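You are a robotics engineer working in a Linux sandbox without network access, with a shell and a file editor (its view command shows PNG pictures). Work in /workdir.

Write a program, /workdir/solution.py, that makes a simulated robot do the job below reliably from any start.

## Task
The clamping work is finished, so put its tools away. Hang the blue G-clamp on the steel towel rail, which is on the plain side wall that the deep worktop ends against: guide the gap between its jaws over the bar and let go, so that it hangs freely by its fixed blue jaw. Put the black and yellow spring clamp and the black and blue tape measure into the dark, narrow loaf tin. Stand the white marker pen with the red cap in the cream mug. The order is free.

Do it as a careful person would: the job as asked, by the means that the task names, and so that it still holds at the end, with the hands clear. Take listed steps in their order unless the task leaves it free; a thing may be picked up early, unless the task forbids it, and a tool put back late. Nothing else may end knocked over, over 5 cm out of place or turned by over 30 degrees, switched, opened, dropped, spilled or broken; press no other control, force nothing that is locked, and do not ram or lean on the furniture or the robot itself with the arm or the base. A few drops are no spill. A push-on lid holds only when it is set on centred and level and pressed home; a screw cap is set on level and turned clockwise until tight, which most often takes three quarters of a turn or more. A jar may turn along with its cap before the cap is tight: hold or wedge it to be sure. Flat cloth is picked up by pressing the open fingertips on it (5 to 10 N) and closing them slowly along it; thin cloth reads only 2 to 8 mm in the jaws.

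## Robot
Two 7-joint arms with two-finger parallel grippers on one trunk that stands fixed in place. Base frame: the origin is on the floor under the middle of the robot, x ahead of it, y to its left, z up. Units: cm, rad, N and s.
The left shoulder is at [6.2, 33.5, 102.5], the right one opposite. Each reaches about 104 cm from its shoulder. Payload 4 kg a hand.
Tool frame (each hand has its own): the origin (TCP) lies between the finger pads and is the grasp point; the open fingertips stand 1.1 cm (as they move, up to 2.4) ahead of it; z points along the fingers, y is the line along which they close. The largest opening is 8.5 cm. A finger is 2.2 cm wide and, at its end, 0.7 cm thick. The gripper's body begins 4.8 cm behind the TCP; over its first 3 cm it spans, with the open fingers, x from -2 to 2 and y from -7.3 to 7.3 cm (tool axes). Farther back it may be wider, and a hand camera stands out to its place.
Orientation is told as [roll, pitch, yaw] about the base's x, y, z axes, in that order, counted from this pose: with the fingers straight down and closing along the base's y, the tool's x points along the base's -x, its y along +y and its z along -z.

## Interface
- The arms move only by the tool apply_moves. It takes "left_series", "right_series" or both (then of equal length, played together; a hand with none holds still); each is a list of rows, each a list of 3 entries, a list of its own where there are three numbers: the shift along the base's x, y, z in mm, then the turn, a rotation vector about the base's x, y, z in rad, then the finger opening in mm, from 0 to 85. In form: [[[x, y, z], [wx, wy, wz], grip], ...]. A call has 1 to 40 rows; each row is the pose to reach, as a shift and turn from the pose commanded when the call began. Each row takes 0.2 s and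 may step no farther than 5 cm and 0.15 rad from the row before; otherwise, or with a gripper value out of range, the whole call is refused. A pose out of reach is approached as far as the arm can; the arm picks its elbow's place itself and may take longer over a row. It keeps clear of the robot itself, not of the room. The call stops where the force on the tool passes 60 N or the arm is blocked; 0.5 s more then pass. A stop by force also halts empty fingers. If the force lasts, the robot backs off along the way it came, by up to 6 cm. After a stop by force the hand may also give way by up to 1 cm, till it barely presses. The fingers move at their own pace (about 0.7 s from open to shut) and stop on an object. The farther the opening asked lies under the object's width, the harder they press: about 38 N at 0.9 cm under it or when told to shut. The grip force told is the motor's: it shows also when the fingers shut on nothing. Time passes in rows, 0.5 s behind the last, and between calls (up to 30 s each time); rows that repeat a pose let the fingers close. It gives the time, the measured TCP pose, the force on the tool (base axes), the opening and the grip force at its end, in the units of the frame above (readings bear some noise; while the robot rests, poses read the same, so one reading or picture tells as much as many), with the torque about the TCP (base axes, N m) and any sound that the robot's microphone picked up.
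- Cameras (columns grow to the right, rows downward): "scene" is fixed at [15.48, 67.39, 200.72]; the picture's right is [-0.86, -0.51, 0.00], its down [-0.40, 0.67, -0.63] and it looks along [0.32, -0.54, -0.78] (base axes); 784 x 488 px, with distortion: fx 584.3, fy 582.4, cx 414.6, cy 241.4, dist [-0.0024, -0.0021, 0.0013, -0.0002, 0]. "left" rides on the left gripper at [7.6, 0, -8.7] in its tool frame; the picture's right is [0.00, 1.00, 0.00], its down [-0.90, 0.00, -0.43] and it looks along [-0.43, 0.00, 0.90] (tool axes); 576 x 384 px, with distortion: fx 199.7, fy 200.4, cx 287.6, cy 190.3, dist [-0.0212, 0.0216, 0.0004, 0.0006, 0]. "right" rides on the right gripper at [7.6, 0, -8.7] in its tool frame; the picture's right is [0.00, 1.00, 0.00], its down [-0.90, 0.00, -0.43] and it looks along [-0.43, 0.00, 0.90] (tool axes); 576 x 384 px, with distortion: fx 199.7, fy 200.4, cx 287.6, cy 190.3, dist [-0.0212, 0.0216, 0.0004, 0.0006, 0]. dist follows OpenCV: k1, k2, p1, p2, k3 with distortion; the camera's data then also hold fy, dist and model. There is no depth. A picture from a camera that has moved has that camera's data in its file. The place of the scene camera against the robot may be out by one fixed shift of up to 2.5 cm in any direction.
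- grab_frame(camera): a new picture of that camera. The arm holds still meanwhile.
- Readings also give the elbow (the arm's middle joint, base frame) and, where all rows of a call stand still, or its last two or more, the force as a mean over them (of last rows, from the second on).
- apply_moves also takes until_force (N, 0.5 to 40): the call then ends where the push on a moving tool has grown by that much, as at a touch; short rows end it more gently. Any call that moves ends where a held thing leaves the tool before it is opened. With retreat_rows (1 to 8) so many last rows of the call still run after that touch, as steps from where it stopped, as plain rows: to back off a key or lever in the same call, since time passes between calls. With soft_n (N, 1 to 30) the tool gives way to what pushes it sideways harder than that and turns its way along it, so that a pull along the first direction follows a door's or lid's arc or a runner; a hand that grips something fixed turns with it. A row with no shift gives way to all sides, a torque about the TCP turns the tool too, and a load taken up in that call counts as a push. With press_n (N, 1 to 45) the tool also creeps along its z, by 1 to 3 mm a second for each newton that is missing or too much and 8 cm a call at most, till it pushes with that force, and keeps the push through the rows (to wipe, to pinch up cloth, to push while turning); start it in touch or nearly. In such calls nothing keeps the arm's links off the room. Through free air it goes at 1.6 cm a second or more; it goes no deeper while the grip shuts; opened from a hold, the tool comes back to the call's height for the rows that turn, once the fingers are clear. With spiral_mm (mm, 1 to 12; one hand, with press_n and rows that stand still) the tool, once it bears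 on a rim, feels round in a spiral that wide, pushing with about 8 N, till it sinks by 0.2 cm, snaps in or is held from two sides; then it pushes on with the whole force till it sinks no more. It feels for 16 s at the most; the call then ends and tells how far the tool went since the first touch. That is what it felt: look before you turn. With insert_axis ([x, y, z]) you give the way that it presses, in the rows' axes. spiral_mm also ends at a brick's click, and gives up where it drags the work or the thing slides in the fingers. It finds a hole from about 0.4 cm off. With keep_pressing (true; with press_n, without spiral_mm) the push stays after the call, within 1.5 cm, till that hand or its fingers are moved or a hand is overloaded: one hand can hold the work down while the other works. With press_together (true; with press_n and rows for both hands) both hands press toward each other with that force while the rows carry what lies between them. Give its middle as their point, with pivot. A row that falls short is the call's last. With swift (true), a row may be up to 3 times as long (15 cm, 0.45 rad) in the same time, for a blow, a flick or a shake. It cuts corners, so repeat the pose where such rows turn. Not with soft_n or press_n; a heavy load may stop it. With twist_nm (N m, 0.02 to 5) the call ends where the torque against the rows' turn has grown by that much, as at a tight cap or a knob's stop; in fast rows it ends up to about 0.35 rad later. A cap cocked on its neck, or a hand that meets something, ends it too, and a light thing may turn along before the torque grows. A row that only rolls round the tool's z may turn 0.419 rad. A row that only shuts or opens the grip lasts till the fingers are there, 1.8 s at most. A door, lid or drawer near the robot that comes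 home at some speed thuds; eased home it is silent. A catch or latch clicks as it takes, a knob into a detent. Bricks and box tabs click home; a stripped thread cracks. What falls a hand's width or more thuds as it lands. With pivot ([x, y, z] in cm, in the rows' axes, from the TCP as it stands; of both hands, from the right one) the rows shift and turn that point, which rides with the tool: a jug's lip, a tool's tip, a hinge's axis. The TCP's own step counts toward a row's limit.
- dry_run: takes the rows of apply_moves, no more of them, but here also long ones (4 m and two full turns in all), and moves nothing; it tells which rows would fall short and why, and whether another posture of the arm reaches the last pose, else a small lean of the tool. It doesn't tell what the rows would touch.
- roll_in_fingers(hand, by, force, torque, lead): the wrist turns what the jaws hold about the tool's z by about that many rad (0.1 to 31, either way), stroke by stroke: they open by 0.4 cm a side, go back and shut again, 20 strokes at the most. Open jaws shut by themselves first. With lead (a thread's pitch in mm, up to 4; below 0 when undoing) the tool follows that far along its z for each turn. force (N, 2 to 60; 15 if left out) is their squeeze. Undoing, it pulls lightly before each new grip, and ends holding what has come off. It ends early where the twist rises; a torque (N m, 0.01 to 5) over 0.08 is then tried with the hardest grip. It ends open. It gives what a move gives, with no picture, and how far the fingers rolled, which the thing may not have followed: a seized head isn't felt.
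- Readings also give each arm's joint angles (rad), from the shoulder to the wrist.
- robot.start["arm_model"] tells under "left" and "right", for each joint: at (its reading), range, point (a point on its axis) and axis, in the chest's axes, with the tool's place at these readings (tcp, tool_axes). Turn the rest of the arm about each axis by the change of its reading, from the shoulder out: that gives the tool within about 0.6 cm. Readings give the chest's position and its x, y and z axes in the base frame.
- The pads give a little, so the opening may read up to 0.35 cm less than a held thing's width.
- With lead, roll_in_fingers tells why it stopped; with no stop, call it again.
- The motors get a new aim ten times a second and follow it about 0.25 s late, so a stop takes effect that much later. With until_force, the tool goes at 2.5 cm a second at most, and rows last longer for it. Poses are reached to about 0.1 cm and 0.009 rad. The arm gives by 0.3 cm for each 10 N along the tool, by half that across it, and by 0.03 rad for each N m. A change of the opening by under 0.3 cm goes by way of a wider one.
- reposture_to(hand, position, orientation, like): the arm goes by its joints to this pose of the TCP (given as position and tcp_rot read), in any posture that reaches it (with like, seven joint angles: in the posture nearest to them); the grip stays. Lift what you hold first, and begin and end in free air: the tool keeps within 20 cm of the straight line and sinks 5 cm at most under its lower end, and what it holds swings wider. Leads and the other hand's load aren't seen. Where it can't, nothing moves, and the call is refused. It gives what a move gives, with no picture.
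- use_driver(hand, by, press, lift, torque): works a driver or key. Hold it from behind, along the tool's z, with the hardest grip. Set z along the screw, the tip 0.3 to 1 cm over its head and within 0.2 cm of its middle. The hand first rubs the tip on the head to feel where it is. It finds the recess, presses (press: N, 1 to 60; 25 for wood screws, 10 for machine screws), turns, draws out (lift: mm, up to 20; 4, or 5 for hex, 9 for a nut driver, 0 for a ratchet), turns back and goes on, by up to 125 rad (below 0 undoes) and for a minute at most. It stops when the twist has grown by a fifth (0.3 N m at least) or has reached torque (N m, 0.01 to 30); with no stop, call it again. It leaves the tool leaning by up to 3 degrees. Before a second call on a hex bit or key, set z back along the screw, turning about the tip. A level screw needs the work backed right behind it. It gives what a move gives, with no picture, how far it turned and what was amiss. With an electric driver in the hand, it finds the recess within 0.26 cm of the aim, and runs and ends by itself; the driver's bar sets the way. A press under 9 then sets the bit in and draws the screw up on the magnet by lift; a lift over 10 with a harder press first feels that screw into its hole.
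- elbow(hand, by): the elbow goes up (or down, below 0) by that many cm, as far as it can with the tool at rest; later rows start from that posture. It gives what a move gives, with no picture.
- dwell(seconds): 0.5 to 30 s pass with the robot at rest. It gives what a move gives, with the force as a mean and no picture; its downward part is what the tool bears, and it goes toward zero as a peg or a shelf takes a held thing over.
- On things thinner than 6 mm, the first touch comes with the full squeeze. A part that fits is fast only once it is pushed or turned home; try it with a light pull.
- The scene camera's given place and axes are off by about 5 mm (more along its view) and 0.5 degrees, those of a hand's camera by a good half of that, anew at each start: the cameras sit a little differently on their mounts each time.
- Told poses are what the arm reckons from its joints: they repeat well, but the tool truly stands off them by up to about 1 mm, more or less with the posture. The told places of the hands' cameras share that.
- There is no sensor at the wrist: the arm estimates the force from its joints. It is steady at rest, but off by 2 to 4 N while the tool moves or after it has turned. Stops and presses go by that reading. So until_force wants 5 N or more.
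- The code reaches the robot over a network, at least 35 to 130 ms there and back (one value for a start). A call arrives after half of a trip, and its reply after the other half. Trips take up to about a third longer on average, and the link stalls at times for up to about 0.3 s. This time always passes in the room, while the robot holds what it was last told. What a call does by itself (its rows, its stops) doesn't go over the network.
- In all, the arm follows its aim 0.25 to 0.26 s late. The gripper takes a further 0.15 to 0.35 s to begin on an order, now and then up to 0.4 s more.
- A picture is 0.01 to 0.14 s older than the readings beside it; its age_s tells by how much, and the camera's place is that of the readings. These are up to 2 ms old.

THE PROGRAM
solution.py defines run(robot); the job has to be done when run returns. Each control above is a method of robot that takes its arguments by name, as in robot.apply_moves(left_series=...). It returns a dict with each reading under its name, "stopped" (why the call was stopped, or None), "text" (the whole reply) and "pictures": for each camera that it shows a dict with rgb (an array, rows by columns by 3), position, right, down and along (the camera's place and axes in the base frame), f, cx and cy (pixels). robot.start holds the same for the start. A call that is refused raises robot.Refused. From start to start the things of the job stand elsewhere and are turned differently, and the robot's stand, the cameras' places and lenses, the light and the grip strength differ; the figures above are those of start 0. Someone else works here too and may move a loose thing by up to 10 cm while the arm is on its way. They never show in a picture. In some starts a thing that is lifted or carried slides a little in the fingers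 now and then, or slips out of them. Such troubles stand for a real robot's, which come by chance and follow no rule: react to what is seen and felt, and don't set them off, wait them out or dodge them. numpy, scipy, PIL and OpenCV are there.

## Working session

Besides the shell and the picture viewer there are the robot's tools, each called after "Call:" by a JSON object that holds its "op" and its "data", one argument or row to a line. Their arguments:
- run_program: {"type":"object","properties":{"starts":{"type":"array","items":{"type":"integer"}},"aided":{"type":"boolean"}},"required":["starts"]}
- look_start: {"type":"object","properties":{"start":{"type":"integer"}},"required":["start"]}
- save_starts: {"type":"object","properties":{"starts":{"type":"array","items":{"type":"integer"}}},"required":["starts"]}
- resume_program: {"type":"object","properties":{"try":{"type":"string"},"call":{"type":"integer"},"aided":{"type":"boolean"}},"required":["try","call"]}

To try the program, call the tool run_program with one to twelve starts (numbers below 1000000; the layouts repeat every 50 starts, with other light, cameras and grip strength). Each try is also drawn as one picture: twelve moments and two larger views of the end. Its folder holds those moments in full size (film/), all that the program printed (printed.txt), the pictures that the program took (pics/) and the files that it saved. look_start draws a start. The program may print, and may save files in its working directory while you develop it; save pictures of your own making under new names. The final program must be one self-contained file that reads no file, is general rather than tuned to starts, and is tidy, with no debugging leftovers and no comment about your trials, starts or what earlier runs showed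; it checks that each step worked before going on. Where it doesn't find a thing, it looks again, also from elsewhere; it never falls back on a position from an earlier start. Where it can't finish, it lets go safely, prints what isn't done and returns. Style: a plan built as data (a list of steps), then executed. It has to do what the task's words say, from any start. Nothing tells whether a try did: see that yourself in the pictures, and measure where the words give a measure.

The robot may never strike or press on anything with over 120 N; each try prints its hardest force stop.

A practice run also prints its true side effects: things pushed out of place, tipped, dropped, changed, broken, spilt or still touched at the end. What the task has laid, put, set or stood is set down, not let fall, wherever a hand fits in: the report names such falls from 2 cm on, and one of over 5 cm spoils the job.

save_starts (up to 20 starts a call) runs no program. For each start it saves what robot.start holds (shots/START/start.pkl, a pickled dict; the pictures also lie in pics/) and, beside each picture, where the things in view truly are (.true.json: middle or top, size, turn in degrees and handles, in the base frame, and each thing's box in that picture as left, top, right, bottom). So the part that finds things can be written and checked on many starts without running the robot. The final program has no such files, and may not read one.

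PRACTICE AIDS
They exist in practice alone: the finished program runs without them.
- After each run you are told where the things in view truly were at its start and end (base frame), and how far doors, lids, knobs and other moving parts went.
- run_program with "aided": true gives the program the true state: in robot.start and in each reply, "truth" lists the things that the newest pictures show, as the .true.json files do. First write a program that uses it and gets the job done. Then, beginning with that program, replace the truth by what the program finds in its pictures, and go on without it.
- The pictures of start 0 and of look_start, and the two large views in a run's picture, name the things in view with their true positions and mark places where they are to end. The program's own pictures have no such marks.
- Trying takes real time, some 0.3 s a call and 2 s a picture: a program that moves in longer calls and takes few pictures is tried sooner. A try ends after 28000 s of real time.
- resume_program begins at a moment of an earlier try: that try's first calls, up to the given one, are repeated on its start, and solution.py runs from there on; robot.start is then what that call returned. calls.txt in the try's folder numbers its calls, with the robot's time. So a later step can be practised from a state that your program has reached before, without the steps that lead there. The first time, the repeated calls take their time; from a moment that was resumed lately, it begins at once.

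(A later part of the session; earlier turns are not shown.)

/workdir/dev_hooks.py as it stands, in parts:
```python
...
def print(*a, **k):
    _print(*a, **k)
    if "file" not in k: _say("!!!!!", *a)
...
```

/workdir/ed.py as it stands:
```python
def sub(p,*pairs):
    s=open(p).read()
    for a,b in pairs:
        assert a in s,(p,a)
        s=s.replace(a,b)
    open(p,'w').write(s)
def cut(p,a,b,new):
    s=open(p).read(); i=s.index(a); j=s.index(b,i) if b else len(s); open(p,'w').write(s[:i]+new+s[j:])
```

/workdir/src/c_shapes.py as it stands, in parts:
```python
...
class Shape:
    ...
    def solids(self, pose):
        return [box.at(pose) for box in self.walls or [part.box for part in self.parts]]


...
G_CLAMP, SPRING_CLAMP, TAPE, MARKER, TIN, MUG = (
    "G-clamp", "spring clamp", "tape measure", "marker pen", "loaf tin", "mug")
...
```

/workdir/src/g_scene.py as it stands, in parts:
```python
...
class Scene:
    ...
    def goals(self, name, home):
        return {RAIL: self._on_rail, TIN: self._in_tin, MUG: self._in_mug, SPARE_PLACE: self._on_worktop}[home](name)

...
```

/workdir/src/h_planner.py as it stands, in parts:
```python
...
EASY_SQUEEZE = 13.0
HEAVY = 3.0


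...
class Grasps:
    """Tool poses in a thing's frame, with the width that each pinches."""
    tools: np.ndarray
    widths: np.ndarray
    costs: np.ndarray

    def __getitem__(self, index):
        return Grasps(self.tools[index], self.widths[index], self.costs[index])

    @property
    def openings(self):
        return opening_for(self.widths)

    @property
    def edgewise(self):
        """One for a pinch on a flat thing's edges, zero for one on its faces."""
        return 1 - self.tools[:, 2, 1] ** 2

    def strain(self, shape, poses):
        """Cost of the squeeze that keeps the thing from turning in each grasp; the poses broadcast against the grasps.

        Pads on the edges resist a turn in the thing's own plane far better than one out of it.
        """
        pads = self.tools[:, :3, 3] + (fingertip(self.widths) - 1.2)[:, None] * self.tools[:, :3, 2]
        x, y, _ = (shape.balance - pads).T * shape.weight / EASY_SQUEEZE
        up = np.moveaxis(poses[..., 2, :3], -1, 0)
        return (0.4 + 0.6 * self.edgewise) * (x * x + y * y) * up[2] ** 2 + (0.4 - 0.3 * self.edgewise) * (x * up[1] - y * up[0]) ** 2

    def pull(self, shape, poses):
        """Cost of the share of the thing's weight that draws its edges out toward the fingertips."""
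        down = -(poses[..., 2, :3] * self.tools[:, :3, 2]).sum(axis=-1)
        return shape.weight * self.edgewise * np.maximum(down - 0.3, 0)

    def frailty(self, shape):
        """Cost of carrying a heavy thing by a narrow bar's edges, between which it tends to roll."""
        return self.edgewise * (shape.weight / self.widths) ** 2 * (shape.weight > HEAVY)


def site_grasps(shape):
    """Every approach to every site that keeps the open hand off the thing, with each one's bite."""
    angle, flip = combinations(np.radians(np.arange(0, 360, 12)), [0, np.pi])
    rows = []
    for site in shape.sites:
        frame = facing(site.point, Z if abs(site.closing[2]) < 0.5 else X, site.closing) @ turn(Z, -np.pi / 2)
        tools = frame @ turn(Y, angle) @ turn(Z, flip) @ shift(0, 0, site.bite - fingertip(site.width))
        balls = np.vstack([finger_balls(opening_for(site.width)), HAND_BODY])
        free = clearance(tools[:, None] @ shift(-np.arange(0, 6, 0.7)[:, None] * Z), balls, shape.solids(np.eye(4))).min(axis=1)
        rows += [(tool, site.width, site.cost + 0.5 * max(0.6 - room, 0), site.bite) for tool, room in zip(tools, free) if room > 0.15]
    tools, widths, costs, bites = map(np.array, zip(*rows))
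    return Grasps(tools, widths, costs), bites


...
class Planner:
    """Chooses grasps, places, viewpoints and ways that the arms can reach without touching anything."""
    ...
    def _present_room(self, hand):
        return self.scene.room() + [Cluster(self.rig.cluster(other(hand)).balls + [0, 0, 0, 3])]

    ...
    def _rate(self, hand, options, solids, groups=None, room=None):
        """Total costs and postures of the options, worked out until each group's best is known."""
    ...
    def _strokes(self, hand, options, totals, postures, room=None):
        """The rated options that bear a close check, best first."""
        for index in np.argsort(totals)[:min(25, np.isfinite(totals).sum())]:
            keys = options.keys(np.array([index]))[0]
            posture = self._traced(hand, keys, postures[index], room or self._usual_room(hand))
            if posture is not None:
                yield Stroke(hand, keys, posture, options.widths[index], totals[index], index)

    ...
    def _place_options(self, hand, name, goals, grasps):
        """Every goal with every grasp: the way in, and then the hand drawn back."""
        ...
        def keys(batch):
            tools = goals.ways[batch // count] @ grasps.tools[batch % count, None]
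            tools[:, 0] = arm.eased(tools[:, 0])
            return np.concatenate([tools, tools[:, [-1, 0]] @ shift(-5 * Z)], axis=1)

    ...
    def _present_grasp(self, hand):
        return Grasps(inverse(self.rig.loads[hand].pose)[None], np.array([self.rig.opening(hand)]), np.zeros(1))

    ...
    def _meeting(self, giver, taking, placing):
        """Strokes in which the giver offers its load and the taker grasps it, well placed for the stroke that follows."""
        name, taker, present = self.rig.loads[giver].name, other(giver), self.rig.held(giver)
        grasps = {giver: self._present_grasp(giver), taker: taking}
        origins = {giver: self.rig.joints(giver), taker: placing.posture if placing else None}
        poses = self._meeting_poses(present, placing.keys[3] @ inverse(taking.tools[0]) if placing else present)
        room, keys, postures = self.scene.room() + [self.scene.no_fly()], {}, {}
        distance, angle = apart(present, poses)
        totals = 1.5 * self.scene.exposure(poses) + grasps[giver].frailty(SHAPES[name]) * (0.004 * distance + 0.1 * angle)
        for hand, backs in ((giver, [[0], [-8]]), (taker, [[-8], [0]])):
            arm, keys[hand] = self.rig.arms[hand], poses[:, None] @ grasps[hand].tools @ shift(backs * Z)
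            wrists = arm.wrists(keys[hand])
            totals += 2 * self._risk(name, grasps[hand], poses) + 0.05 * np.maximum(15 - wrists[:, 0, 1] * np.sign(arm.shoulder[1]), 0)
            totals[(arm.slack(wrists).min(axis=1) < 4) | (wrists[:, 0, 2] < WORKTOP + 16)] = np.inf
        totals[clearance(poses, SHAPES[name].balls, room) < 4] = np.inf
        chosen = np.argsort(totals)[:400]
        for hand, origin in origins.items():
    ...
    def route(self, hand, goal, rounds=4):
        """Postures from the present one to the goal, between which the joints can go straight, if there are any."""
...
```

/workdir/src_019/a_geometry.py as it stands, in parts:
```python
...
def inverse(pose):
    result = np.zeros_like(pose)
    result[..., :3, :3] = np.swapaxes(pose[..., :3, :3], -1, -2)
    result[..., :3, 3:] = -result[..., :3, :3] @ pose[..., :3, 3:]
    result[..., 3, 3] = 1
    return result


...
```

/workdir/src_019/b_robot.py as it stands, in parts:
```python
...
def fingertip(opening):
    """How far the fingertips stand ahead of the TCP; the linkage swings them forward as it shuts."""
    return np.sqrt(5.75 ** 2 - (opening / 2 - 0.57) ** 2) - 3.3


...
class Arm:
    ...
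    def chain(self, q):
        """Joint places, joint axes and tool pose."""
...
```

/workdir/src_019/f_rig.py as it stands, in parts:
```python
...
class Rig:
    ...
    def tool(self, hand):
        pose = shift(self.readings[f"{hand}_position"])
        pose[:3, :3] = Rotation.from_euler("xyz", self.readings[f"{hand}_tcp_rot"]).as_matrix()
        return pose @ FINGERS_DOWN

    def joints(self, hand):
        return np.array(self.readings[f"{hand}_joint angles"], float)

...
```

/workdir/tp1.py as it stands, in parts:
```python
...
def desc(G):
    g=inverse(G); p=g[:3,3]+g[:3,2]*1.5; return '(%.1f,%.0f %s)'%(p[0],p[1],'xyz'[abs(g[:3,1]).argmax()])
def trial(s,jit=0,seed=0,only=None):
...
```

```bash
cd /workdir && diff src_019/h_planner.py src/h_planner.py | grep '^<' | cut -c1-190; cat ed.py; cat g40.sh; cat tp1.py
```

```text
<         Flat pads resist a turn in the thing's own plane far better than one out of it.
<         return (x * x + y * y) * up[2] ** 2 + (0.3 * (x * up[1] - y * up[0])) ** 2
<         """Cost of the share of the thing's weight that draws it out toward the fingertips."""
<         return shape.weight * np.maximum(down - 0.3, 0)
<     def _postures(self, hand, keys, solids):
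<         """For each series of tool poses, the cost of the best way to hold the arm, and its first posture."""
<         change = abs(q[:, 0] - self.rig.joints(hand))
<         costs = (0.3 * np.tile(arm.SWIVELS, 4) ** 2 + 0.4 * np.sqrt(change.max(axis=-1)) + 0.03 * change.sum(axis=-1)
<         grasps.costs += (2 * np.maximum(0.7 - bites, 0) ** 2 + (1 + 0.5 * SHAPES[name].weight) * abs(roll) + 0.5 * (1 + tools[:, 2, 2])
<         """What it costs a hand to bring the thing home from each site grasp, with one more handover at most."""
<             self.onward[name, home] = {each: np.minimum(
<                     onward = self._onward_costs(other(hand), name, home)
<         name, taker, grasp = self.rig.loads[giver].name, other(giver), self._present_grasp(giver)
<         grasps = self.site_grasps[name][0]
<         costs = self._passing_costs(name, grasp, self._onward_costs(taker, name, home))[0]
<         room = self.scene.room() + [self.scene.no_fly()]
<         for index in np.argsort(costs)[:min(6, (costs < limit).sum())]:
<             places = self.random.uniform([36, -25, 113], [80, 25, 128], (9000, 3))
<             poses = shift(places) @ spin(Rotation.random(len(places), self.random).as_rotvec())
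<             pair = Grasps(np.array([grasp.tools[0], grasps.tools[index]]), np.array([grasp.widths[0], grasps.widths[index]]), None)
<             totals = self._risk(name, pair, poses[:, None]).sum(axis=1) + self.scene.exposure(poses)
<             keys = {giver: poses[:, None] @ pair.tools[0] @ shift(np.array([[0], [-8]]) * Z),
<                     taker: poses[:, None] @ pair.tools[1] @ shift(np.array([[-8], [0]]) * Z)}
<             for hand, arm in self.rig.arms.items():
<                 wrists = arm.wrists(keys[hand])
<                 totals += 0.06 * np.maximum(15 - wrists[:, 0, 1] * np.sign(arm.shoulder[1]), 0)
<                 totals[(arm.slack(wrists).min(axis=1) < 4) | (wrists[:, 0, 2] < WORKTOP + 20)] = np.inf
<             totals[clearance(poses, SHAPES[name].balls, room) < 4] = np.inf
<             chosen, postures = np.argsort(totals)[:min(200, np.isfinite(totals).sum())], {}
<             for hand in HANDS:
<                 if len(chosen):
<                     costs_of_hand, postures[hand] = self._postures(hand, keys[hand][chosen], room)
<                     totals[chosen] += costs_of_hand
<             for i in np.argsort(totals[chosen])[:min(20, np.isfinite(totals[chosen]).sum())]:
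<                 strokes = []
<                 for hand, width in zip((giver, taker), pair.widths):
<                     beside = Cluster(self.rig.arms[other(hand)].balls(postures[other(hand)][i]) + [0, 0, 0, 4])
<                     series = keys[hand][chosen[i]]
<                     posture = self._traced(hand, series, postures[hand][i], room + [beside])
<                     if posture is not None and clearance(series, hand_balls(opening_for(width)), room + [beside]).min() > 2:
<                         strokes.append(Stroke(hand, series, posture, width))
<                 if len(strokes) == 2:
<                     return strokes[0], strokes[1], inverse(pair.tools[1])
<         costs = 4 * (1 - seen.mean(axis=1)) + 1.5 * askew + 1.5 * reach + 0.3 * self._hazard(hand, tools)
<     def _hazard(self, hand, tools):
<         """How far each tool pose puts the load at risk; that counts most where it would fall badly."""
<         load = self.rig.loads.get(hand)
<         if not load:
<             return np.zeros(tools.shape[:-2])
<         shape, grasp, poses = SHAPES[load.name], self._present_grasp(hand), tools @ load.pose
<             return self._hazard(hand, arm.chain(q)[2])
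<         """Random postures about a way: drawn toward the open air, to just above its start or to just short of its end."""
def sub(p,*pairs):
    s=open(p).read()
    for a,b in pairs:
        assert a in s,(p,a)
        s=s.replace(a,b)
    open(p,'w').write(s)
def cut(p,a,b,new):
    s=open(p).read(); i=s.index(a); j=s.index(b,i) if b else len(s); open(p,'w').write(s[:i]+new+s[j:])
export OMP_NUM_THREADS=1 OPENBLAS_NUM_THREADS=1; (python tp1.py $(seq 0 2 39) > /tmp/a.txt 2>&1 & python tp1.py $(seq 1 2 39) > /tmp/b.txt 2>&1; wait); sort -n -s /tmp/a.txt /tmp/b.txt
from lib import *
import warnings; warnings.simplefilter("ignore")
class Fake:
    Refused=RuntimeError
    def __init__(s,d): s.start=d
def setq(rig,h,q,w=None):
    P=rig.arms[h].chain(q)[2]; rig.readings[h+'_joint angles']=q; rig.readings[h+'_position']=P[:3,3]
    rig.readings[h+'_tcp_rot']=Rotation.from_matrix((P@FINGERS_DOWN)[:3,:3]).as_euler('xyz')
    if w is not None: rig.readings[h+'_gripper_width']=w
def lean(P): return int(round(np.degrees(np.arccos(np.clip(-P[2,2],-1,1)))))
def desc(G):
    g=inverse(G); p=g[:3,3]+g[:3,2]*1.5; return '(%.1f,%.0f %s)'%(p[0],p[1],'xyz'[abs(g[:3,1]).argmax()])
def trial(s,jit=0,seed=0,only=None):
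    d,T=load(s); rig=Rig(Fake(d)); sc=Scene(); rng=np.random.default_rng(seed)
    sc.poses={n:true_pose(n,T) for n in SHAPES if true_pose(n,T) is not None}
    if MUG not in sc.poses: sc.poses[MUG]=sc.poses[TIN]@shift(-25,-8,0) if (sc.poses[TIN]@shift(-25,0,0))[1,3]>sc.poses[TIN][1,3] else sc.poses[TIN]@shift(25,8,0)
    for n in (only or []):
        if jit: a=rng.uniform(0,7); sc.poses[n]=shift(sc.poses[n][:3,3]+jit*np.array([np.cos(a),np.sin(a),0]))@turn(Z,rng.uniform(0,7))@shift(-sc.poses[n][:3,3])@sc.poses[n]
    sc.spare_places=dict(sc.poses); sc.last_seen=dict(sc.poses); sc.set_rail(true_pose('towel rail',T)); pl=Planner(rig,sc); out=[]; notes=[]
    def go(st):
        o=other(st.hand)
        r=pl.route(st.hand,st.posture)
        if r is None: raise Setback('route')
        if st.hand in rig.loads and rig.loads[st.hand].name==G_CLAMP:
            W=np.concatenate([np.linspace(a,b,15) for a,b in zip(r,r[1:])]); P=rig.arms[st.hand].chain(W)[2]@rig.loads[st.hand].pose
            N=EASY_SQUEEZE*np.sqrt(pl._present_grasp(st.hand).strain(SHAPES[G_CLAMP],P)); off=sc.exposure(P)>.5; D=-rig.arms[st.hand].chain(W)[2][:,2,2]; notes.append('N%d/%d,d%.1f'%(N.max(),N[off].max(initial=0),D[off].max(initial=0)))
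        setq(rig,st.hand,st.posture); return len(r)-2
    for h in HANDS: go(pl.parked[h])
    for n,home in ((G_CLAMP,RAIL),(SPRING_CLAMP,TIN),(TAPE,TIN),(MARKER,MUG)):
        if only and n not in only: continue
        t0=time.time(); txt=n[:2]+':'
        try:
            st,G=pl.pick(n,home); h=st.hand; v=go(st)
            txt+='%s%s l%d r%d c%.1f'%(h[0].upper(),desc(G),lean(st.keys[2]),np.degrees(abs(np.arcsin(st.keys[2][2,1]))),st.cost)+(' rear%d'%np.degrees(apart(st.keys[2],st.keys[5])[1]+.01)).replace(' rear0','')
            q=st.posture
            for K in st.keys: q=rig.arms[h].follow(q,K,8)[0]
            rig.loads[h]=Load(n,G); setq(rig,h,q,st.width); del sc.poses[n]
            for k in range(3):
                st=pl.place(h,home); lim=st.cost if st else np.inf
                ho=pl.handover(h,home,lim) if lim>HANDOVER_COST+1.5 and k<2 else None
                if not ho: break
                v+=go(ho[0]); setq(rig,other(h),rig.joints(other(h)),ho[1].opening); v+=go(ho[1]); del rig.loads[h]; setq(rig,h,rig.arms[h].follow(ho[0].posture,ho[0].keys[1])[0]); g=h; h=other(h)
                rig.loads[h]=Load(n,ho[2]); setq(rig,h,rig.arms[h].follow(ho[1].posture,ho[1].keys[1])[0],ho[1].width); v+=go(pl.parked[g]); txt+=' >%s%s e%.1f'%(h[0].upper(),desc(ho[2]),sc.exposure(ho[1].keys[1]@ho[2]))
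            if st is None: raise Setback('no place')
            v+=go(st); P=st.keys[3]@rig.loads[h].pose; sc.poses[n]=P; sc.homes[n]=home; del rig.loads[h]
            txt+=' put l%d c%.1f'%(lean(st.keys[3]),st.cost)+(' z%.1f'%(P[2,3]-90) if home==TIN else ' sk%d'%np.degrees(wrap(yaw_of(inverse(sc.rail)@P@turn(Z,np.pi/2))-np.pi/2)) if home==RAIL else '')
            if home==TIN: sc.poses[n]=flat(P[0,3],P[1,3],yaw_of(P),90.4)@SHAPES[n].rests[0]
            v+=go(pl.parked[h]); txt+=' v%d'%v
        except Setback as e: txt+=' FAIL '+str(e); rig.loads.clear(); [setq(rig,h,pl.parked[h].posture) for h in HANDS]
        out.append(txt+' %.0fs'%(time.time()-t0))
    print(s,*out,' '.join(notes),sep=' | ',flush=True)
if __name__=='__main__':
    only=[n for n in SHAPES if n[:2] in os.environ.get('ONLY','')]
    for s in map(int,sys.argv[1:]): trial(s,only=only,jit=float(os.environ.get('JIT',0)),seed=s+100*int(os.environ.get('SEED',0)))
```

```bash
cd /workdir && cat src/a_geometry.py | sed -n 1,205p
```

```text
"""Puts the clamping tools away: G-clamp on the towel rail, spring clamp and
tape measure in the loaf tin, marker pen in the mug.

Lengths are in cm, angles in rad. A pose is a 4 x 4 matrix in the base frame.
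"""
from dataclasses import dataclass, field
from itertools import islice

import cv2
import numpy as np
from scipy.optimize import minimize
from scipy.sparse.csgraph import dijkstra
from scipy.spatial.distance import cdist
from scipy.spatial.transform import Rotation

HANDS = ("left", "right")
WORKTOP = 90.0
X, Y, Z = np.eye(3)
FINGERS_DOWN = np.diag([-1.0, 1.0, -1.0, 1.0])


class Setback(Exception):
    """A step did not work out; the message says what was seen or felt."""


class Refusal(Setback):
    """The robot would not make a move."""


class DeadEnd(Setback):
    """Trying the same again at once would not help."""


def other(hand):
    return HANDS[1 - HANDS.index(hand)]


# ---------------------------------------------------------------- geometry

def unit(v):
    v = np.asarray(v, float)
    return v / (np.linalg.norm(v, axis=-1, keepdims=True) + 1e-12)


def wrap(angle):
    return (angle + np.pi) % (2 * np.pi) - np.pi


def ramp(value, low, high):
    return np.clip((value - low) / (high - low), 0, 1)


def shift(*offset):
    """Translation by (x, y, z), or by each vector of an array."""
    offset = np.asarray(offset[0] if len(offset) == 1 else offset, float)
    pose = np.tile(np.eye(4), offset.shape[:-1] + (1, 1))
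    pose[..., :3, 3] = offset
    return pose


def turn(axis, angle):
    """Rotation about a unit axis by an angle, or by each angle of an array."""
    cross = np.zeros((4, 4))
    cross[:3, :3] = np.cross(np.eye(3), axis)
    angle = np.asarray(angle, float)[..., None, None]
    return np.eye(4) + np.sin(angle) * cross + (1 - np.cos(angle)) * (cross @ cross)


def spin(vectors):
    """Rotation by each rotation vector of an array."""
    pose = shift(np.zeros_like(vectors))
    pose[:, :3, :3] = Rotation.from_rotvec(vectors).as_matrix()
    return pose


def about(points, vectors):
    """Rotation about each point of an array by its rotation vector."""
    return shift(points) @ spin(vectors) @ shift(-points)


def flat(x, y, yaw, z=WORKTOP):
    return shift(x, y, z) @ turn(Z, yaw)


def facing(place, direction, side=X):
    """Pose at a place whose z points along a direction and whose x is nearest to side."""
    forward = unit(direction)
    across = unit(np.cross(forward, side))
    pose = shift(place)
    pose[..., :3, :3] = np.stack([np.cross(across, forward), across, forward], axis=-1)
    return pose


def inverse(pose):
    result = np.zeros_like(pose)
    result[..., :3, :3] = np.swapaxes(pose[..., :3, :3], -1, -2)
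    result[..., :3, 3:] = -result[..., :3, :3] @ pose[..., :3, 3:]
    result[..., 3, 3] = 1
    return result


def carry(pose, points):
    """Points given in a pose's frame, as seen from outside it."""
    return points @ np.swapaxes(pose[..., :3, :3], -1, -2) + pose[..., None, :3, 3]


def yaw_of(pose):
    return np.arctan2(pose[1, 0], pose[0, 0])


def twist(start, end):
    """Shift and rotation vector that lead from one pose to another."""
    rotation = end[..., :3, :3] @ np.swapaxes(start[..., :3, :3], -1, -2)
    vector = Rotation.from_matrix(rotation.reshape(-1, 3, 3)).as_rotvec()
    return end[..., :3, 3] - start[..., :3, 3], vector.reshape(rotation.shape[:-1])


def apart(a, b):
    """Distance and angle between two poses."""
    offset, vector = twist(a, b)
    return np.linalg.norm(offset, axis=-1), np.linalg.norm(vector, axis=-1)


def between(start, end, step, angle_step):
    """Evenly spaced poses after start, up to and including end."""
    offset, vector = twist(start, end)
    count = int(max(1, np.ceil(np.linalg.norm(offset) / step), np.ceil(np.linalg.norm(vector) / angle_step)))
    share = np.arange(1, count + 1)[:, None] / count
    return shift(share * offset) @ about(start[:3, 3], share * vector) @ start


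def combinations(*choices):
    """One array per list of choices, together covering every combination."""
    return [grid.ravel() for grid in np.meshgrid(*choices, indexing="ij")]


def beads(points, radius, spacing):
    """Balls (x, y, z, radius) strung along a polyline."""
    points = np.asarray(points, float)
    run = np.r_[0, np.cumsum(np.linalg.norm(np.diff(points, axis=0), axis=1))]
    places = np.linspace(0, run[-1], int(np.ceil(run[-1] / spacing)) + 1)
    columns = [np.interp(places, run, column) for column in points.T]
    return np.stack(columns + [np.full(len(places), radius)], axis=1)


@dataclass
class Box:
    """A solid box, or a cylinder along its x if it is round."""
    pose: np.ndarray
    half: tuple
    round: bool = False

    def distance(self, points):
        x, y, z = np.moveaxis(abs((points - self.pose[:3, 3]) @ self.pose[:3, :3]), -1, 0)
        if self.round:
            y, z = np.sqrt(y * y + z * z), -99.0
        x, y, z = x - self.half[0], y - self.half[1], z - self.half[2]
        outside = np.sqrt(np.maximum(x, 0) ** 2 + np.maximum(y, 0) ** 2 + np.maximum(z, 0) ** 2)
        return outside + np.minimum(np.maximum(np.maximum(x, y), z), 0)

    def at(self, pose):
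        return Box(pose @ self.pose, self.half, self.round)


@dataclass
class Cluster:
    """A solid made of balls (x, y, z, radius)."""
    balls: np.ndarray

    def distance(self, points):
        return (cdist(points.reshape(-1, 3), self.balls[:, :3]) - self.balls[:, 3]).min(axis=1).reshape(points.shape[:-1])


def carry_balls(pose, balls):
    return np.c_[carry(pose, balls[:, :3]), balls[:, 3]]


def gap(centres, radii, solids, care=6.0):
    """Least distance of each set of balls from the solids, as far as it is under care."""
    sets = centres.reshape((-1,) + centres.shape[-2:])
    middles = sets.mean(axis=1)
    spans = (np.linalg.norm(sets - middles[:, None], axis=-1) + radii).max(axis=1)
    least = np.full(len(sets), care)
    for solid in solids:
        near = solid.distance(middles) - spans < least
        if near.any():
            least[near] = np.minimum(least[near], (solid.distance(sets[near]) - radii).min(axis=-1))
    return least.reshape(centres.shape[:-2])


def clearance(poses, balls, solids, care=6.0):
    """Least distance from the solids of balls that ride on each pose."""
    return gap(carry(poses, balls[:, :3]), balls[:, 3], solids, care)


def hidden(eyes, points, balls):
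    """For each eye and each of its points, whether a ball lies in the line of sight."""
    lines = points - eyes[:, None]
    lengths, rays = np.linalg.norm(lines, axis=-1), unit(lines)
    blocked = np.zeros(lengths.shape, bool)
    for *centre, radius in balls:
        offsets = (centre - eyes)[:, None]
        along, distance = (rays * offsets).sum(axis=-1), np.linalg.norm(offsets, axis=-1)
        blocked |= (distance > radius + 2) & (along > 0) & (along < lengths) & (distance ** 2 - along ** 2 < radius ** 2)
    return blocked
```

```bash
cd /workdir && cp src_019/c_shapes.py src_019/g_scene.py src_019/i_eyes.py src/ && python - <<'E'
from ed import *
p='src/h_planner.py'
cut(p,'    @property\n    def edgewise','def site_grasps','''    def strain(self, shape, poses):
        """Cost of the squeeze that keeps the thing from turning in each grasp; the poses broadcast against the grasps.

        Flat pads resist a turn in the thing's own plane far better than one out of it.
        """
        pads = self.tools[:, :3, 3] + (fingertip(self.widths) - 1.2)[:, None] * self.tools[:, :3, 2]
        x, y, _ = (shape.balance - pads).T * shape.weight / EASY_SQUEEZE
        up = np.moveaxis(poses[..., 2, :3], -1, 0)
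        return (x * x + y * y) * up[2] ** 2 + (0.3 * (x * up[1] - y * up[0])) ** 2

    def pull(self, shape, poses):
        """Cost of the share of the thing's weight that draws it out toward the fingertips."""
        down = -(poses[..., 2, :3] * self.tools[:, :3, 2]).sum(axis=-1)
        return shape.weight * np.maximum(down - 0.3, 0)

    def frailty(self, shape):
        """Cost of carrying a heavy thing by a narrow part, which tends to roll between the pads."""
        return 0.12 * (shape.weight / self.widths) ** 2


''')
sub(p,('HEAVY = 3.0\n',''),('(0.004 * distance + 0.1 * angle)','(0.03 * distance + 0.8 * angle)'))
E
(ONLY=G- timeout 560 ./g40.sh) 2>&1 | cut -c1-190
```

```text
0 | G-:R(-0.4,1 y) l24 r0 c11.0 >L(-3.6,-0 x) e0.0 put l87 c3.1 sk25 v2 9s | N7/0,d0.0 N4/4,d0.1
1 | G-:L(-3.6,-0 x) l30 r0 c18.8 >R(2.4,4 y) e0.0 put l88 c5.8 sk35 v2 8s | N32/11,d0.3 N7/6,d0.1
2 | G-:R(-3.6,-0 x) l22 r11 c13.2 rear65 put l90 c4.9 sk-25 v3 6s | N10/10,d0.3
3 | G-:R(0.4,1 y) l0 r0 c8.9 >L(-3.6,-0 x) e0.0 put l87 c2.2 sk12 v4 10s | N5/0,d0.0 N0/0,d0.1
4 | G-:R(-3.6,0 x) l30 r0 c8.1 rear65 put l89 c4.5 sk12 v7 13s | N13/12,d0.1
5 | G-:L(0.6,1 y) l24 r0 c10.2 >R(-3.6,-0 x) e0.2 put l88 c3.5 sk12 v4 9s | N7/0,d0.0 N12/12,d0.3
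6 | G-:L(0.4,1 y) l0 r0 c9.0 >R(-3.6,-0 x) e0.2 put l88 c3.7 sk12 v5 12s | N5/0,d0.0 N5/4,d0.2
7 | G-:L(0.4,1 y) l0 r0 c4.9 put l88 c4.3 sk-35 v3 9s | N5/1,d0.1
8 | G-:R(-0.5,1 y) l24 r0 c7.3 put l94 c4.5 sk-1 v3 7s | N14/7,d0.1
9 | G-:L(-3.6,0 x) l42 r0 c7.4 rear65 put l87 c3.4 sk-12 v3 7s | N13/8,d0.1
10 | G-:R(0.0,1 y) l24 r0 c6.5 put l94 c4.1 sk-12 v3 6s | N10/5,d0.1
11 | G-:R(-3.6,0 x) l30 r0 c7.4 rear65 put l88 c3.8 sk0 v3 5s | N13/12,d0.2
12 | G-:R(0.4,1 y) l0 r0 c5.6 put l75 c4.9 sk-27 v4 5s | N5/1,d0.3
13 | G-:R(-0.4,1 y) l36 r0 c9.1 put l73 c5.8 sk-34 v2 4s | N5/2,d0.3
14 | G-:R(0.4,1 y) l0 r0 c9.3 >L(-3.6,-0 x) e0.0 put l87 c2.7 sk25 v3 7s | N5/0,d0.0 N1/1,d0.1
15 | G-:L(0.4,1 y) l0 r0 c4.0 put l88 c3.1 sk-35 v2 3s | N5/1,d0.2
16 | G-:R(0.4,1 y) l0 r0 c8.8 >L(-3.6,-0 x) e0.0 put l87 c2.2 sk12 v3 9s | N5/0,d0.0 N0/0,d0.1
17 | G-:R(-3.6,0 x) l42 r0 c7.1 rear65 put l88 c3.2 sk0 v4 4s | N13/13,d0.1
18 | G-:L(0.4,1 y) l0 r0 c9.3 >R(-3.6,-0 x) e1.0 put l88 c4.5 sk25 v4 11s | N5/1,d0.0 N7/3,d0.2
19 | G-:L(0.6,1 y) l12 r0 c9.4 >R(-3.6,0 x) e0.2 >L(4.5,4 y) e0.1 FAIL no place 17s | N5/1,d0.0 N7/0,d0.0
20 | G-:L(-0.4,1 y) l36 r0 c11.4 >R(-3.6,-0 x) e0.2 put l87 c3.9 sk25 v4 10s | N5/0,d0.0 N6/2,d0.1
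21 | G-:R(0.4,1 y) l0 r0 c5.6 put l75 c4.9 sk-27 v3 6s | N5/1,d0.3
22 | G-:R(-3.6,0 x) l30 r0 c8.0 rear65 put l89 c4.3 sk12 v7 15s | N13/12,d0.2
23 | G-:R(0.4,1 y) l0 r0 c12.3 >L(4.3,4 y) e0.0 >R(-3.6,-0 x) e0.0 put l88 c2.7 sk0 v4 13s | N5/0,d0.0 N10/0,d0.0 N0/0,d0.0
24 | G-:L(-0.5,1 y) l12 r0 c7.3 put l94 c5.0 sk-35 v2 7s | N13/3,d0.1
25 | G-:L(-3.6,0 x) l42 r0 c7.7 rear65 put l87 c3.6 sk-25 v3 7s | N13/11,d0.1
26 | G-:R(-0.5,1 y) l24 r0 c7.2 put l94 c4.3 sk-12 v4 11s | N14/8,d0.2
27 | G-:L(0.4,1 y) l0 r0 c9.3 >R(-3.6,-0 x) e0.8 put l87 c3.9 sk25 v5 12s | N5/1,d0.1 N8/4,d0.2
28 | G-:L(0.4,1 y) l0 r0 c4.2 put l88 c3.4 sk-35 v2 3s | N5/1,d0.2
29 | G-:L(0.2,1 y) l12 r0 c9.1 >R(-3.6,0 x) e0.0 put l89 c3.6 sk12 v4 31s | N4/0,d0.0 N12/12,d0.3
30 | G-:R(0.4,1 y) l0 r0 c5.5 put l75 c4.7 sk-27 v4 6s | N5/2,d0.3
31 | G-:R(-0.1,1 y) l36 r5 c10.7 put l73 c6.4 sk-34 v2 5s | N3/1,d0.3
32 | G-:R(-3.6,0 x) l18 r0 c8.4 rear65 put l89 c3.8 sk0 v2 7s | N13/11,d0.2
33 | G-:L(-0.4,1 y) l36 r0 c11.5 >R(-3.6,-0 x) e0.0 put l87 c3.9 sk25 v5 10s | N5/0,d0.0 N6/2,d0.1
34 | G-:L(-3.6,0 x) l42 r0 c8.0 rear65 put l87 c3.5 sk-25 v2 5s | N14/12,d0.1
35 | G-:L(-3.6,0 x) l42 r0 c7.4 rear65 put l87 c3.3 sk-12 v3 7s | N14/1,d0.1
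36 | G-:R(0.6,1 y) l24 r0 c6.0 put l94 c4.0 sk-12 v2 6s | N7/4,d0.2
37 | G-:R(-3.6,0 x) l42 r0 c7.2 rear65 put l88 c3.2 sk0 v5 6s | N14/11,d0.0
38 | G-:L(0.4,1 y) l0 r0 c4.6 put l88 c3.8 sk-35 v3 3s | N5/1,d0.2
39 | G-:L(-0.5,1 y) l12 r0 c7.3 put l94 c5.0 sk-35 v2 7s | N13/3,d0.0
```

```bash
cd /workdir && cat > t12.py <<'E'
from tp1 import *
import tp1
oh=Planner.handover; op=Planner.place
def h(self,*a):
    r=oh(self,*a); print('  handover',a, r and (desc(r[2]), round(r[0].cost,1), inverse(r[2])[:3,2].round(2))); return r
def p(self,hand,home,*a):
    r=op(self,hand,home,*a); print('  place',hand, r and round(r.cost,1))
    if not r:
        name=self.rig.loads[hand].name
        o=self._place_options(hand,name,self.scene.goals(name,home),self._present_grasp(hand)); room=self._present_room(hand)
        t,q=self._rate(hand,o,self.scene.solids(name),room=room); print('   finite',np.isfinite(o.costs).sum(),np.isfinite(t).sum(), 'traced',len(list(self._strokes(hand,o,t,q,room))))
    return r
Planner.handover=h; Planner.place=p
for s in map(int,sys.argv[1:]): trial(s,only=[G_CLAMP])
E
python t12.py 19 18 27; cat src/b_robot.py
```

```text
  place left None
   finite 17 0 traced 0
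  handover ('left', 'towel rail', inf) ('(-3.6,0 x)', np.float64(4.7), array([0., 0., 1.]))
  place right None
   finite 406 41 traced 21
  handover ('right', 'towel rail', inf) ('(4.5,4 y)', np.float64(1.8), array([-0.21, -0.  , -0.98]))
  place left None
   finite 28 0 traced 0
19 | G-:L(0.6,1 y) l12 r0 c9.4 >R(-3.6,0 x) e0.2 >L(4.5,4 y) e0.1 FAIL no place 21s | N5/1,d0.0 N7/0,d0.0
  place left None
   finite 0 0 traced 0
  handover ('left', 'towel rail', inf) ('(-3.6,-0 x)', np.float64(8.1), array([ 0.  , -0.21,  0.98]))
  place right 4.5
  handover ('right', 'towel rail', np.float64(4.503377537331483)) None
18 | G-:L(0.4,1 y) l0 r0 c9.3 >R(-3.6,-0 x) e1.0 put l88 c4.5 sk25 v4 11s | N5/1,d0.0 N7/3,d0.2
  place left None
   finite 0 0 traced 0
  handover ('left', 'towel rail', inf) ('(-3.6,-0 x)', np.float64(5.9), array([ 0.  , -0.41,  0.91]))
  place right 3.9
27 | G-:L(0.4,1 y) l0 r0 c9.3 >R(-3.6,-0 x) e0.8 put l87 c3.9 sk25 v5 12s | N5/1,d0.1 N8/4,d0.2


# ------------------------------------------------------- the robot's shape

CAMERA_IN_TOOL = np.array([[0, -0.903, -0.43, 7.6], [1, 0, 0, 0], [0, -0.43, 0.903, -8.7], [0, 0, 0, 1]])
HAND_BODY = np.array([
    [0, 1.2, -6.6, 1.9], [0, -1.2, -6.6, 1.9], [0, 1.9, -8.6, 2.3], [0, -1.9, -8.6, 2.3],
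    [0, 0, -12.3, 4.3], [0, 0, -16, 4.0], [0, 0, -20, 4.0], [0, 0, -24.5, 4.4],
    [8.1, 0, -10, 2.5], [-4.3, 0, -10.3, 2.8],
    [6, -3.3, -15.3, 2.4], [6, 0, -15.3, 2.4], [6, 3.3, -15.3, 2.4]])
TRUNK = [Box(shift(4.5, 0, 71), (13, 47, 3)), Box(shift(-4, 0, 112), (3, 3, 40)), Box(shift(-3, 0, 155), (7, 13, 9))]
WIDE_OPEN = 8.5


def fingertip(opening):
    """How far the fingertips stand ahead of the TCP; the linkage swings them forward as it shuts."""
    return np.sqrt(5.75 ** 2 - (opening / 2 - 0.57) ** 2) - 3.3


def finger_joints(opening):
    """Places (y, z) of one finger's tip, knuckle and crank."""
    tip, inner = fingertip(opening), opening / 2
    swing = np.arctan2(tip + 3.3, inner - 0.57) - 0.99
    return np.array([[inner, tip], [inner + 2.5, tip - 5.1], [3.06 + 3.17 * np.cos(swing), 3.17 * np.sin(swing) - 8.35]])


def finger_balls(opening, spacing=1.3):
    """Balls along the edges of both fingers and their linkages."""
    tip, knuckle, crank = finger_joints(opening)
    outlines = [(1.1, 0.0, [tip - [0, 3.7], tip]),
                (1.1, 0.0, [tip + [0.7, 0], tip + [0.7, -0.3]]),
                (0.6, 0.55, [tip + [0.8, -1.2], tip + [0.8, -4.0]]),
                (1.1, 0.65, [tip + [1.3, -4.5], knuckle]),
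                (1.3, 0.7, [knuckle, crank])]
    return np.vstack([beads([[sx * half, sy * y, z] for y, z in line], radius, spacing)
                      for half, radius, line in outlines for sx in (-1, 1) for sy in (-1, 1)])


def hand_balls(opening):
    """A few generous balls around the whole hand."""
    tip, knuckle, crank = finger_joints(opening)
    line = [tip + [0.4, -0.8], tip + [0.8, -3.8], knuckle - [0.5, 0], crank]
    return np.vstack([beads([[0, side * y, z] for y, z in line], 1.4, 1.9) for side in (-1, 1)] + [HAND_BODY])


def hand_outline(opening):
    """Balls that fill what the hand can hide from a camera."""
    palm = [beads([[1.3, -2.6, z], [1.3, 2.6, z]], 1.1, 0.7) for z in (-5.5, -6.5)]
    return np.vstack([finger_balls(opening, 0.6) * [0.55, 1, 1, 0.55] + [0, 0, 0, 0.55], HAND_BODY] + palm)


class Arm:
    """Kinematics of one arm; every method works on whole arrays of postures or poses."""

    SWIVELS = np.radians(np.arange(-90, 91, 15))
    LINKS = [(1, 3, 0.2, 6.0), (1, 3, 0.4, 5.5), (1, 3, 0.6, 5.5), (1, 3, 0.8, 6.0), (1, 3, 1.0, 7.0),
             (3, 5, 0.25, 6.0), (3, 5, 0.5, 5.0), (3, 5, 0.75, 5.0), (3, 5, 1.0, 6.0)]
    RADII = np.array([link[3] for link in LINKS])

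    def __init__(self, model, chest):
        self.points = np.array(model["point"] + [model["tcp"]], float)
        self.axes = unit(model["axis"])
        self.low, self.high = np.array(model["range"]).T
        tool = np.array(model["tool_axes"]).T
        for i, angle in enumerate(model["at"]):
            back = turn(self.axes[i], -angle)[:3, :3]
            self.points[i + 1:] = (self.points[i + 1:] - self.points[i]) @ back.T + self.points[i]
            self.axes[i + 1:] = self.axes[i + 1:] @ back.T
            tool = back @ tool
        self.points += chest
        self.tool = Rotation.from_matrix(tool).as_matrix()
        self.shoulder = np.r_[self.points[0, :2], self.points[1, 2]]
        self.upper, self.fore, self.hand = np.diff(self.points[[1, 3, 5, 7], 2])
        self.sense = np.sign(self.axes.sum(axis=1))

    def chain(self, q):
        """Joint places, joint axes and tool pose."""
        rotation = np.broadcast_to(np.eye(3), q.shape[:-1] + (3, 3))
        places, axes = [np.broadcast_to(self.points[0], q.shape[:-1] + (3,))], []
        for i in range(7):
            axes.append(rotation @ self.axes[i])
            rotation = rotation @ turn(self.axes[i], q[..., i])[..., :3, :3]
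            places.append(places[-1] + rotation @ (self.points[i + 1] - self.points[i]))
        pose = shift(places[-1])
        pose[..., :3, :3] = rotation @ self.tool
        return np.stack(places, axis=-2), np.stack(axes, axis=-2), pose

    def links(self, places):
        """Centres of the balls that cover the arm from shoulder to wrist."""
        return np.stack([(1 - share) * places[..., a, :] + share * places[..., b, :]
                         for a, b, share, _ in self.LINKS], axis=-2)

    def balls(self, q):
        """Balls that fill the arm from its mount to its wrist."""
        places = self.chain(q)[0]
        return beads([places[1] - 28 * Z, places[1], places[3], places[5]], 5.6, 5.0)

    def own_gap(self, places, poses, balls):
        """Least distance of balls that ride on the tool from this arm's own upper arm."""
        offsets = carry(poses, balls[:, :3]) - places[..., 1:2, :]
        direction = unit(places[..., 3:4, :] - places[..., 1:2, :])
        along = (offsets * direction).sum(axis=-1, keepdims=True).clip(0, self.upper)
        return (np.linalg.norm(offsets - along * direction, axis=-1) - balls[:, 3]).min(axis=-1) - 6.0

    def wrists(self, poses):
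        return poses[..., :3, 3] - self.hand * poses[..., :3, 2]

    def slack(self, wrists):
        """How far each wrist is from being too far from, or too near to, the shoulder."""
        span = np.linalg.norm(wrists - self.shoulder, axis=-1)
        return np.minimum(self.upper + self.fore - span, span - 25.0)

    def eased(self, poses):
        """The poses, leant outward just enough to be within easy reach."""
        axes = unit(np.cross(poses[:, :3, 3] - self.shoulder, Z))
        poses = poses.copy()
        for _ in range(5):
            lean = spin(0.06 * axes * (self.slack(self.wrists(poses)) < 2.5)[:, None])
            poses[:, :3, :3] = lean[:, :3, :3] @ poses[:, :3, :3]
        return poses

    def margin(self, q):
        """Least angle left to a joint's end."""
        return np.minimum(q - self.low, self.high - q).min(axis=-1)

    def postures(self, poses):
        """Approximate postures for each pose: every elbow swivel, shoulder flip and wrist flip."""
        poses = poses[:, None]
        line = self.wrists(poses) - self.shoulder
        span = np.linalg.norm(line, axis=-1, keepdims=True)
        line = line / span
        rise = np.arccos(np.clip((self.upper ** 2 + span ** 2 - self.fore ** 2) / (2 * self.upper * span), -1, 1))
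        bend = np.arccos(np.clip((span ** 2 - self.upper ** 2 - self.fore ** 2) / (2 * self.upper * self.fore), -1, 1))
        side = unit(np.cross(line, Z))
        out = np.cos(self.SWIVELS)[:, None] * np.cross(side, line) + np.sin(self.SWIVELS)[:, None] * side
        upper, hinge = np.cos(rise) * line + np.sin(rise) * out, np.cross(out, line)
        shoulder = np.stack([np.cross(hinge, upper), hinge, upper], axis=-1)
        forearm = shoulder @ turn(Y, bend[..., 0])[..., :3, :3]
        wrist = np.swapaxes(forearm, -1, -2) @ poses[..., :3, :3] @ self.tool.T
        bend = np.broadcast_to(bend, upper.shape[:-1] + (1,))
        branches = [np.concatenate([self._euler(shoulder, a), bend, self._euler(wrist, b)], axis=-1)
                    for a in (1, -1) for b in (1, -1)]
        return wrap(np.concatenate(branches, axis=1) * self.sense)

    @staticmethod
    def _euler(m, sign):
        return np.stack([np.arctan2(sign * m[..., 1, 2], sign * m[..., 0, 2]),
                         sign * np.arccos(np.clip(m[..., 2, 2], -1, 1)),
                         np.arctan2(sign * m[..., 2, 1], -sign * m[..., 2, 0])], axis=-1)

    def follow(self, q, poses, rounds=4):
        """The postures nearest to q that reach the poses, and whether they do."""
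        for _ in range(rounds):
            places, axes, pose = self.chain(q)
            offset, vector = twist(pose, poses)
            jacobian = np.concatenate([np.cross(axes, places[..., 7:, :] - places[..., :7, :]) / 30, axes], axis=-1)
            error = np.concatenate([offset / 30, vector], axis=-1)[..., None]
            normal = np.swapaxes(jacobian, -1, -2) @ jacobian + 1e-3 * np.eye(6)
            q = q + np.clip((jacobian @ np.linalg.solve(normal, error))[..., 0], -0.4, 0.4)
        distance, angle = apart(self.chain(q)[2], poses)
        return q, (distance < 0.25) & (angle < 0.02)
```

```bash
cd /workdir && cat > t12.py <<'E'
from tp1 import *
np.set_printoptions(precision=2,suppress=True,linewidth=200)
op=Planner.place
def p(self,hand,home,*a):
    r=op(self,hand,home,*a); print('  place',hand, r and round(r.cost,1))
    if not r:
        name=self.rig.loads[hand].name
        o=self._place_options(hand,name,self.scene.goals(name,home),self._present_grasp(hand)); room=self._present_room(hand)
        t,q=self._rate(hand,o,self.scene.solids(name),room=room); S=list(self._strokes(hand,o,t,q,room))
        print('start',self.rig.joints(hand),self.rig.tool(hand)[:3,3],'rail',self.scene.rail[:3,3],self.scene.rail[:3,1], self.rig.arms[hand].low, self.rig.arms[hand].high)
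        for s in S[:8]:
            t0=time.time(); R=[self.route(hand,s.posture,rounds=k) for k in (1,4)]
            print(round(s.cost,1),s.posture,s.keys[0][:3,3],s.keys[0][:3,2],[None if x is None else len(x) for x in R],round(time.time()-t0,1), self.rig.arms[hand].chain(s.posture)[0][[3,5]].round().tolist())
    return r
Planner.place=p
for s in map(int,sys.argv[1:]): trial(s,only=[G_CLAMP])
E
python t12.py 19
```

```text
  place left None
start [0.73 0.85 0.   0.66 0.15 1.3  2.42] [ 63.27 -12.63 103.7 ] rail [ 15.  -57.5 110. ] [-0.  1.  0.] [-3.05 -2.2  -3.05  0.03 -3.05 -2.04 -3.05] [3.05 2.2  3.05 2.53 3.05 2.04 3.05]
  place right None
start [-0.62  0.87 -0.72  1.55 -1.26  1.46  0.85] [ 56.18 -13.79 119.32] rail [ 15.  -57.5 110. ] [-0.  1.  0.] [-3.05 -2.2  -3.05  0.03 -3.05 -2.04 -3.05] [3.05 2.2  3.05 2.53 3.05 2.04 3.05]
3.6 [0.06 0.82 0.36 2.   0.39 1.79 2.01] [ 16.08 -47.07 101.81] [-0.98 -0.21 -0.01] [None, None] 8.2 [[37.0, -32.0, 131.0], [46.0, -41.0, 102.0]]
3.8 [-0.    0.85  0.35  2.18  0.44  1.61  1.8 ] [ 10.08 -48.31 100.44] [-0.98 -0.21  0.01] [None, None] 11.3 [[38.0, -34.0, 130.0], [40.0, -42.0, 100.0]]
3.9 [0.46 0.87 0.7  2.1  0.39 1.6  2.22] [ 16.16 -46.72 101.83] [-0.91 -0.42 -0.03] [None, 7] 15.7 [[35.0, -19.0, 129.0], [44.0, -34.0, 103.0]]
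4.0 [0.02 0.88 0.34 1.99 0.41 1.76 1.86] [ 16.08 -48.31 100.44] [-0.98 -0.21  0.01] [None, None] 8.7 [[39.0, -33.0, 129.0], [46.0, -42.0, 100.0]]
4.1 [0.33 0.84 0.73 2.01 0.34 1.74 2.44] [ 16.08 -45.8  103.74] [-0.98 -0.2  -0.05] [None, 7] 3.1 [[36.0, -24.0, 130.0], [46.0, -40.0, 105.0]]
4.2 [0.42 0.92 0.67 1.9  0.39 1.74 2.28] [ 22.16 -46.72 101.83] [-0.91 -0.42 -0.03] [6, 6] 1.8 [[37.0, -20.0, 128.0], [50.0, -34.0, 103.0]]
4.3 [0.5  1.22 1.17 1.81 0.19 1.74 2.75] [ 22.08 -47.07 101.81] [-0.98 -0.21 -0.01] [6, 6] 1.9 [[41.0, -15.0, 117.0], [52.0, -41.0, 102.0]]
4.3 [0.53 0.78 0.77 2.09 0.38 1.65 2.43] [ 16.16 -45.46 103.83] [-0.91 -0.41 -0.1 ] [7, 7] 2.2 [[32.0, -18.0, 132.0], [44.0, -33.0, 107.0]]
  place left None
start [ 0.11  0.7  -0.38  0.96 -1.14  1.23  1.82] [ 58.68 -13.1  127.27] rail [ 15.  -57.5 110. ] [-0.  1.  0.] [-3.05 -2.2  -3.05  0.03 -3.05 -2.04 -3.05] [3.05 2.2  3.05 2.53 3.05 2.04 3.05]
19 | G-:L(0.6,1 y) l12 r0 c9.4 >R(-3.6,0 x) e0.2 >L(4.5,4 y) e0.1 FAIL no place 70s | N5/1,d0.0 N7/0,d0.0
```

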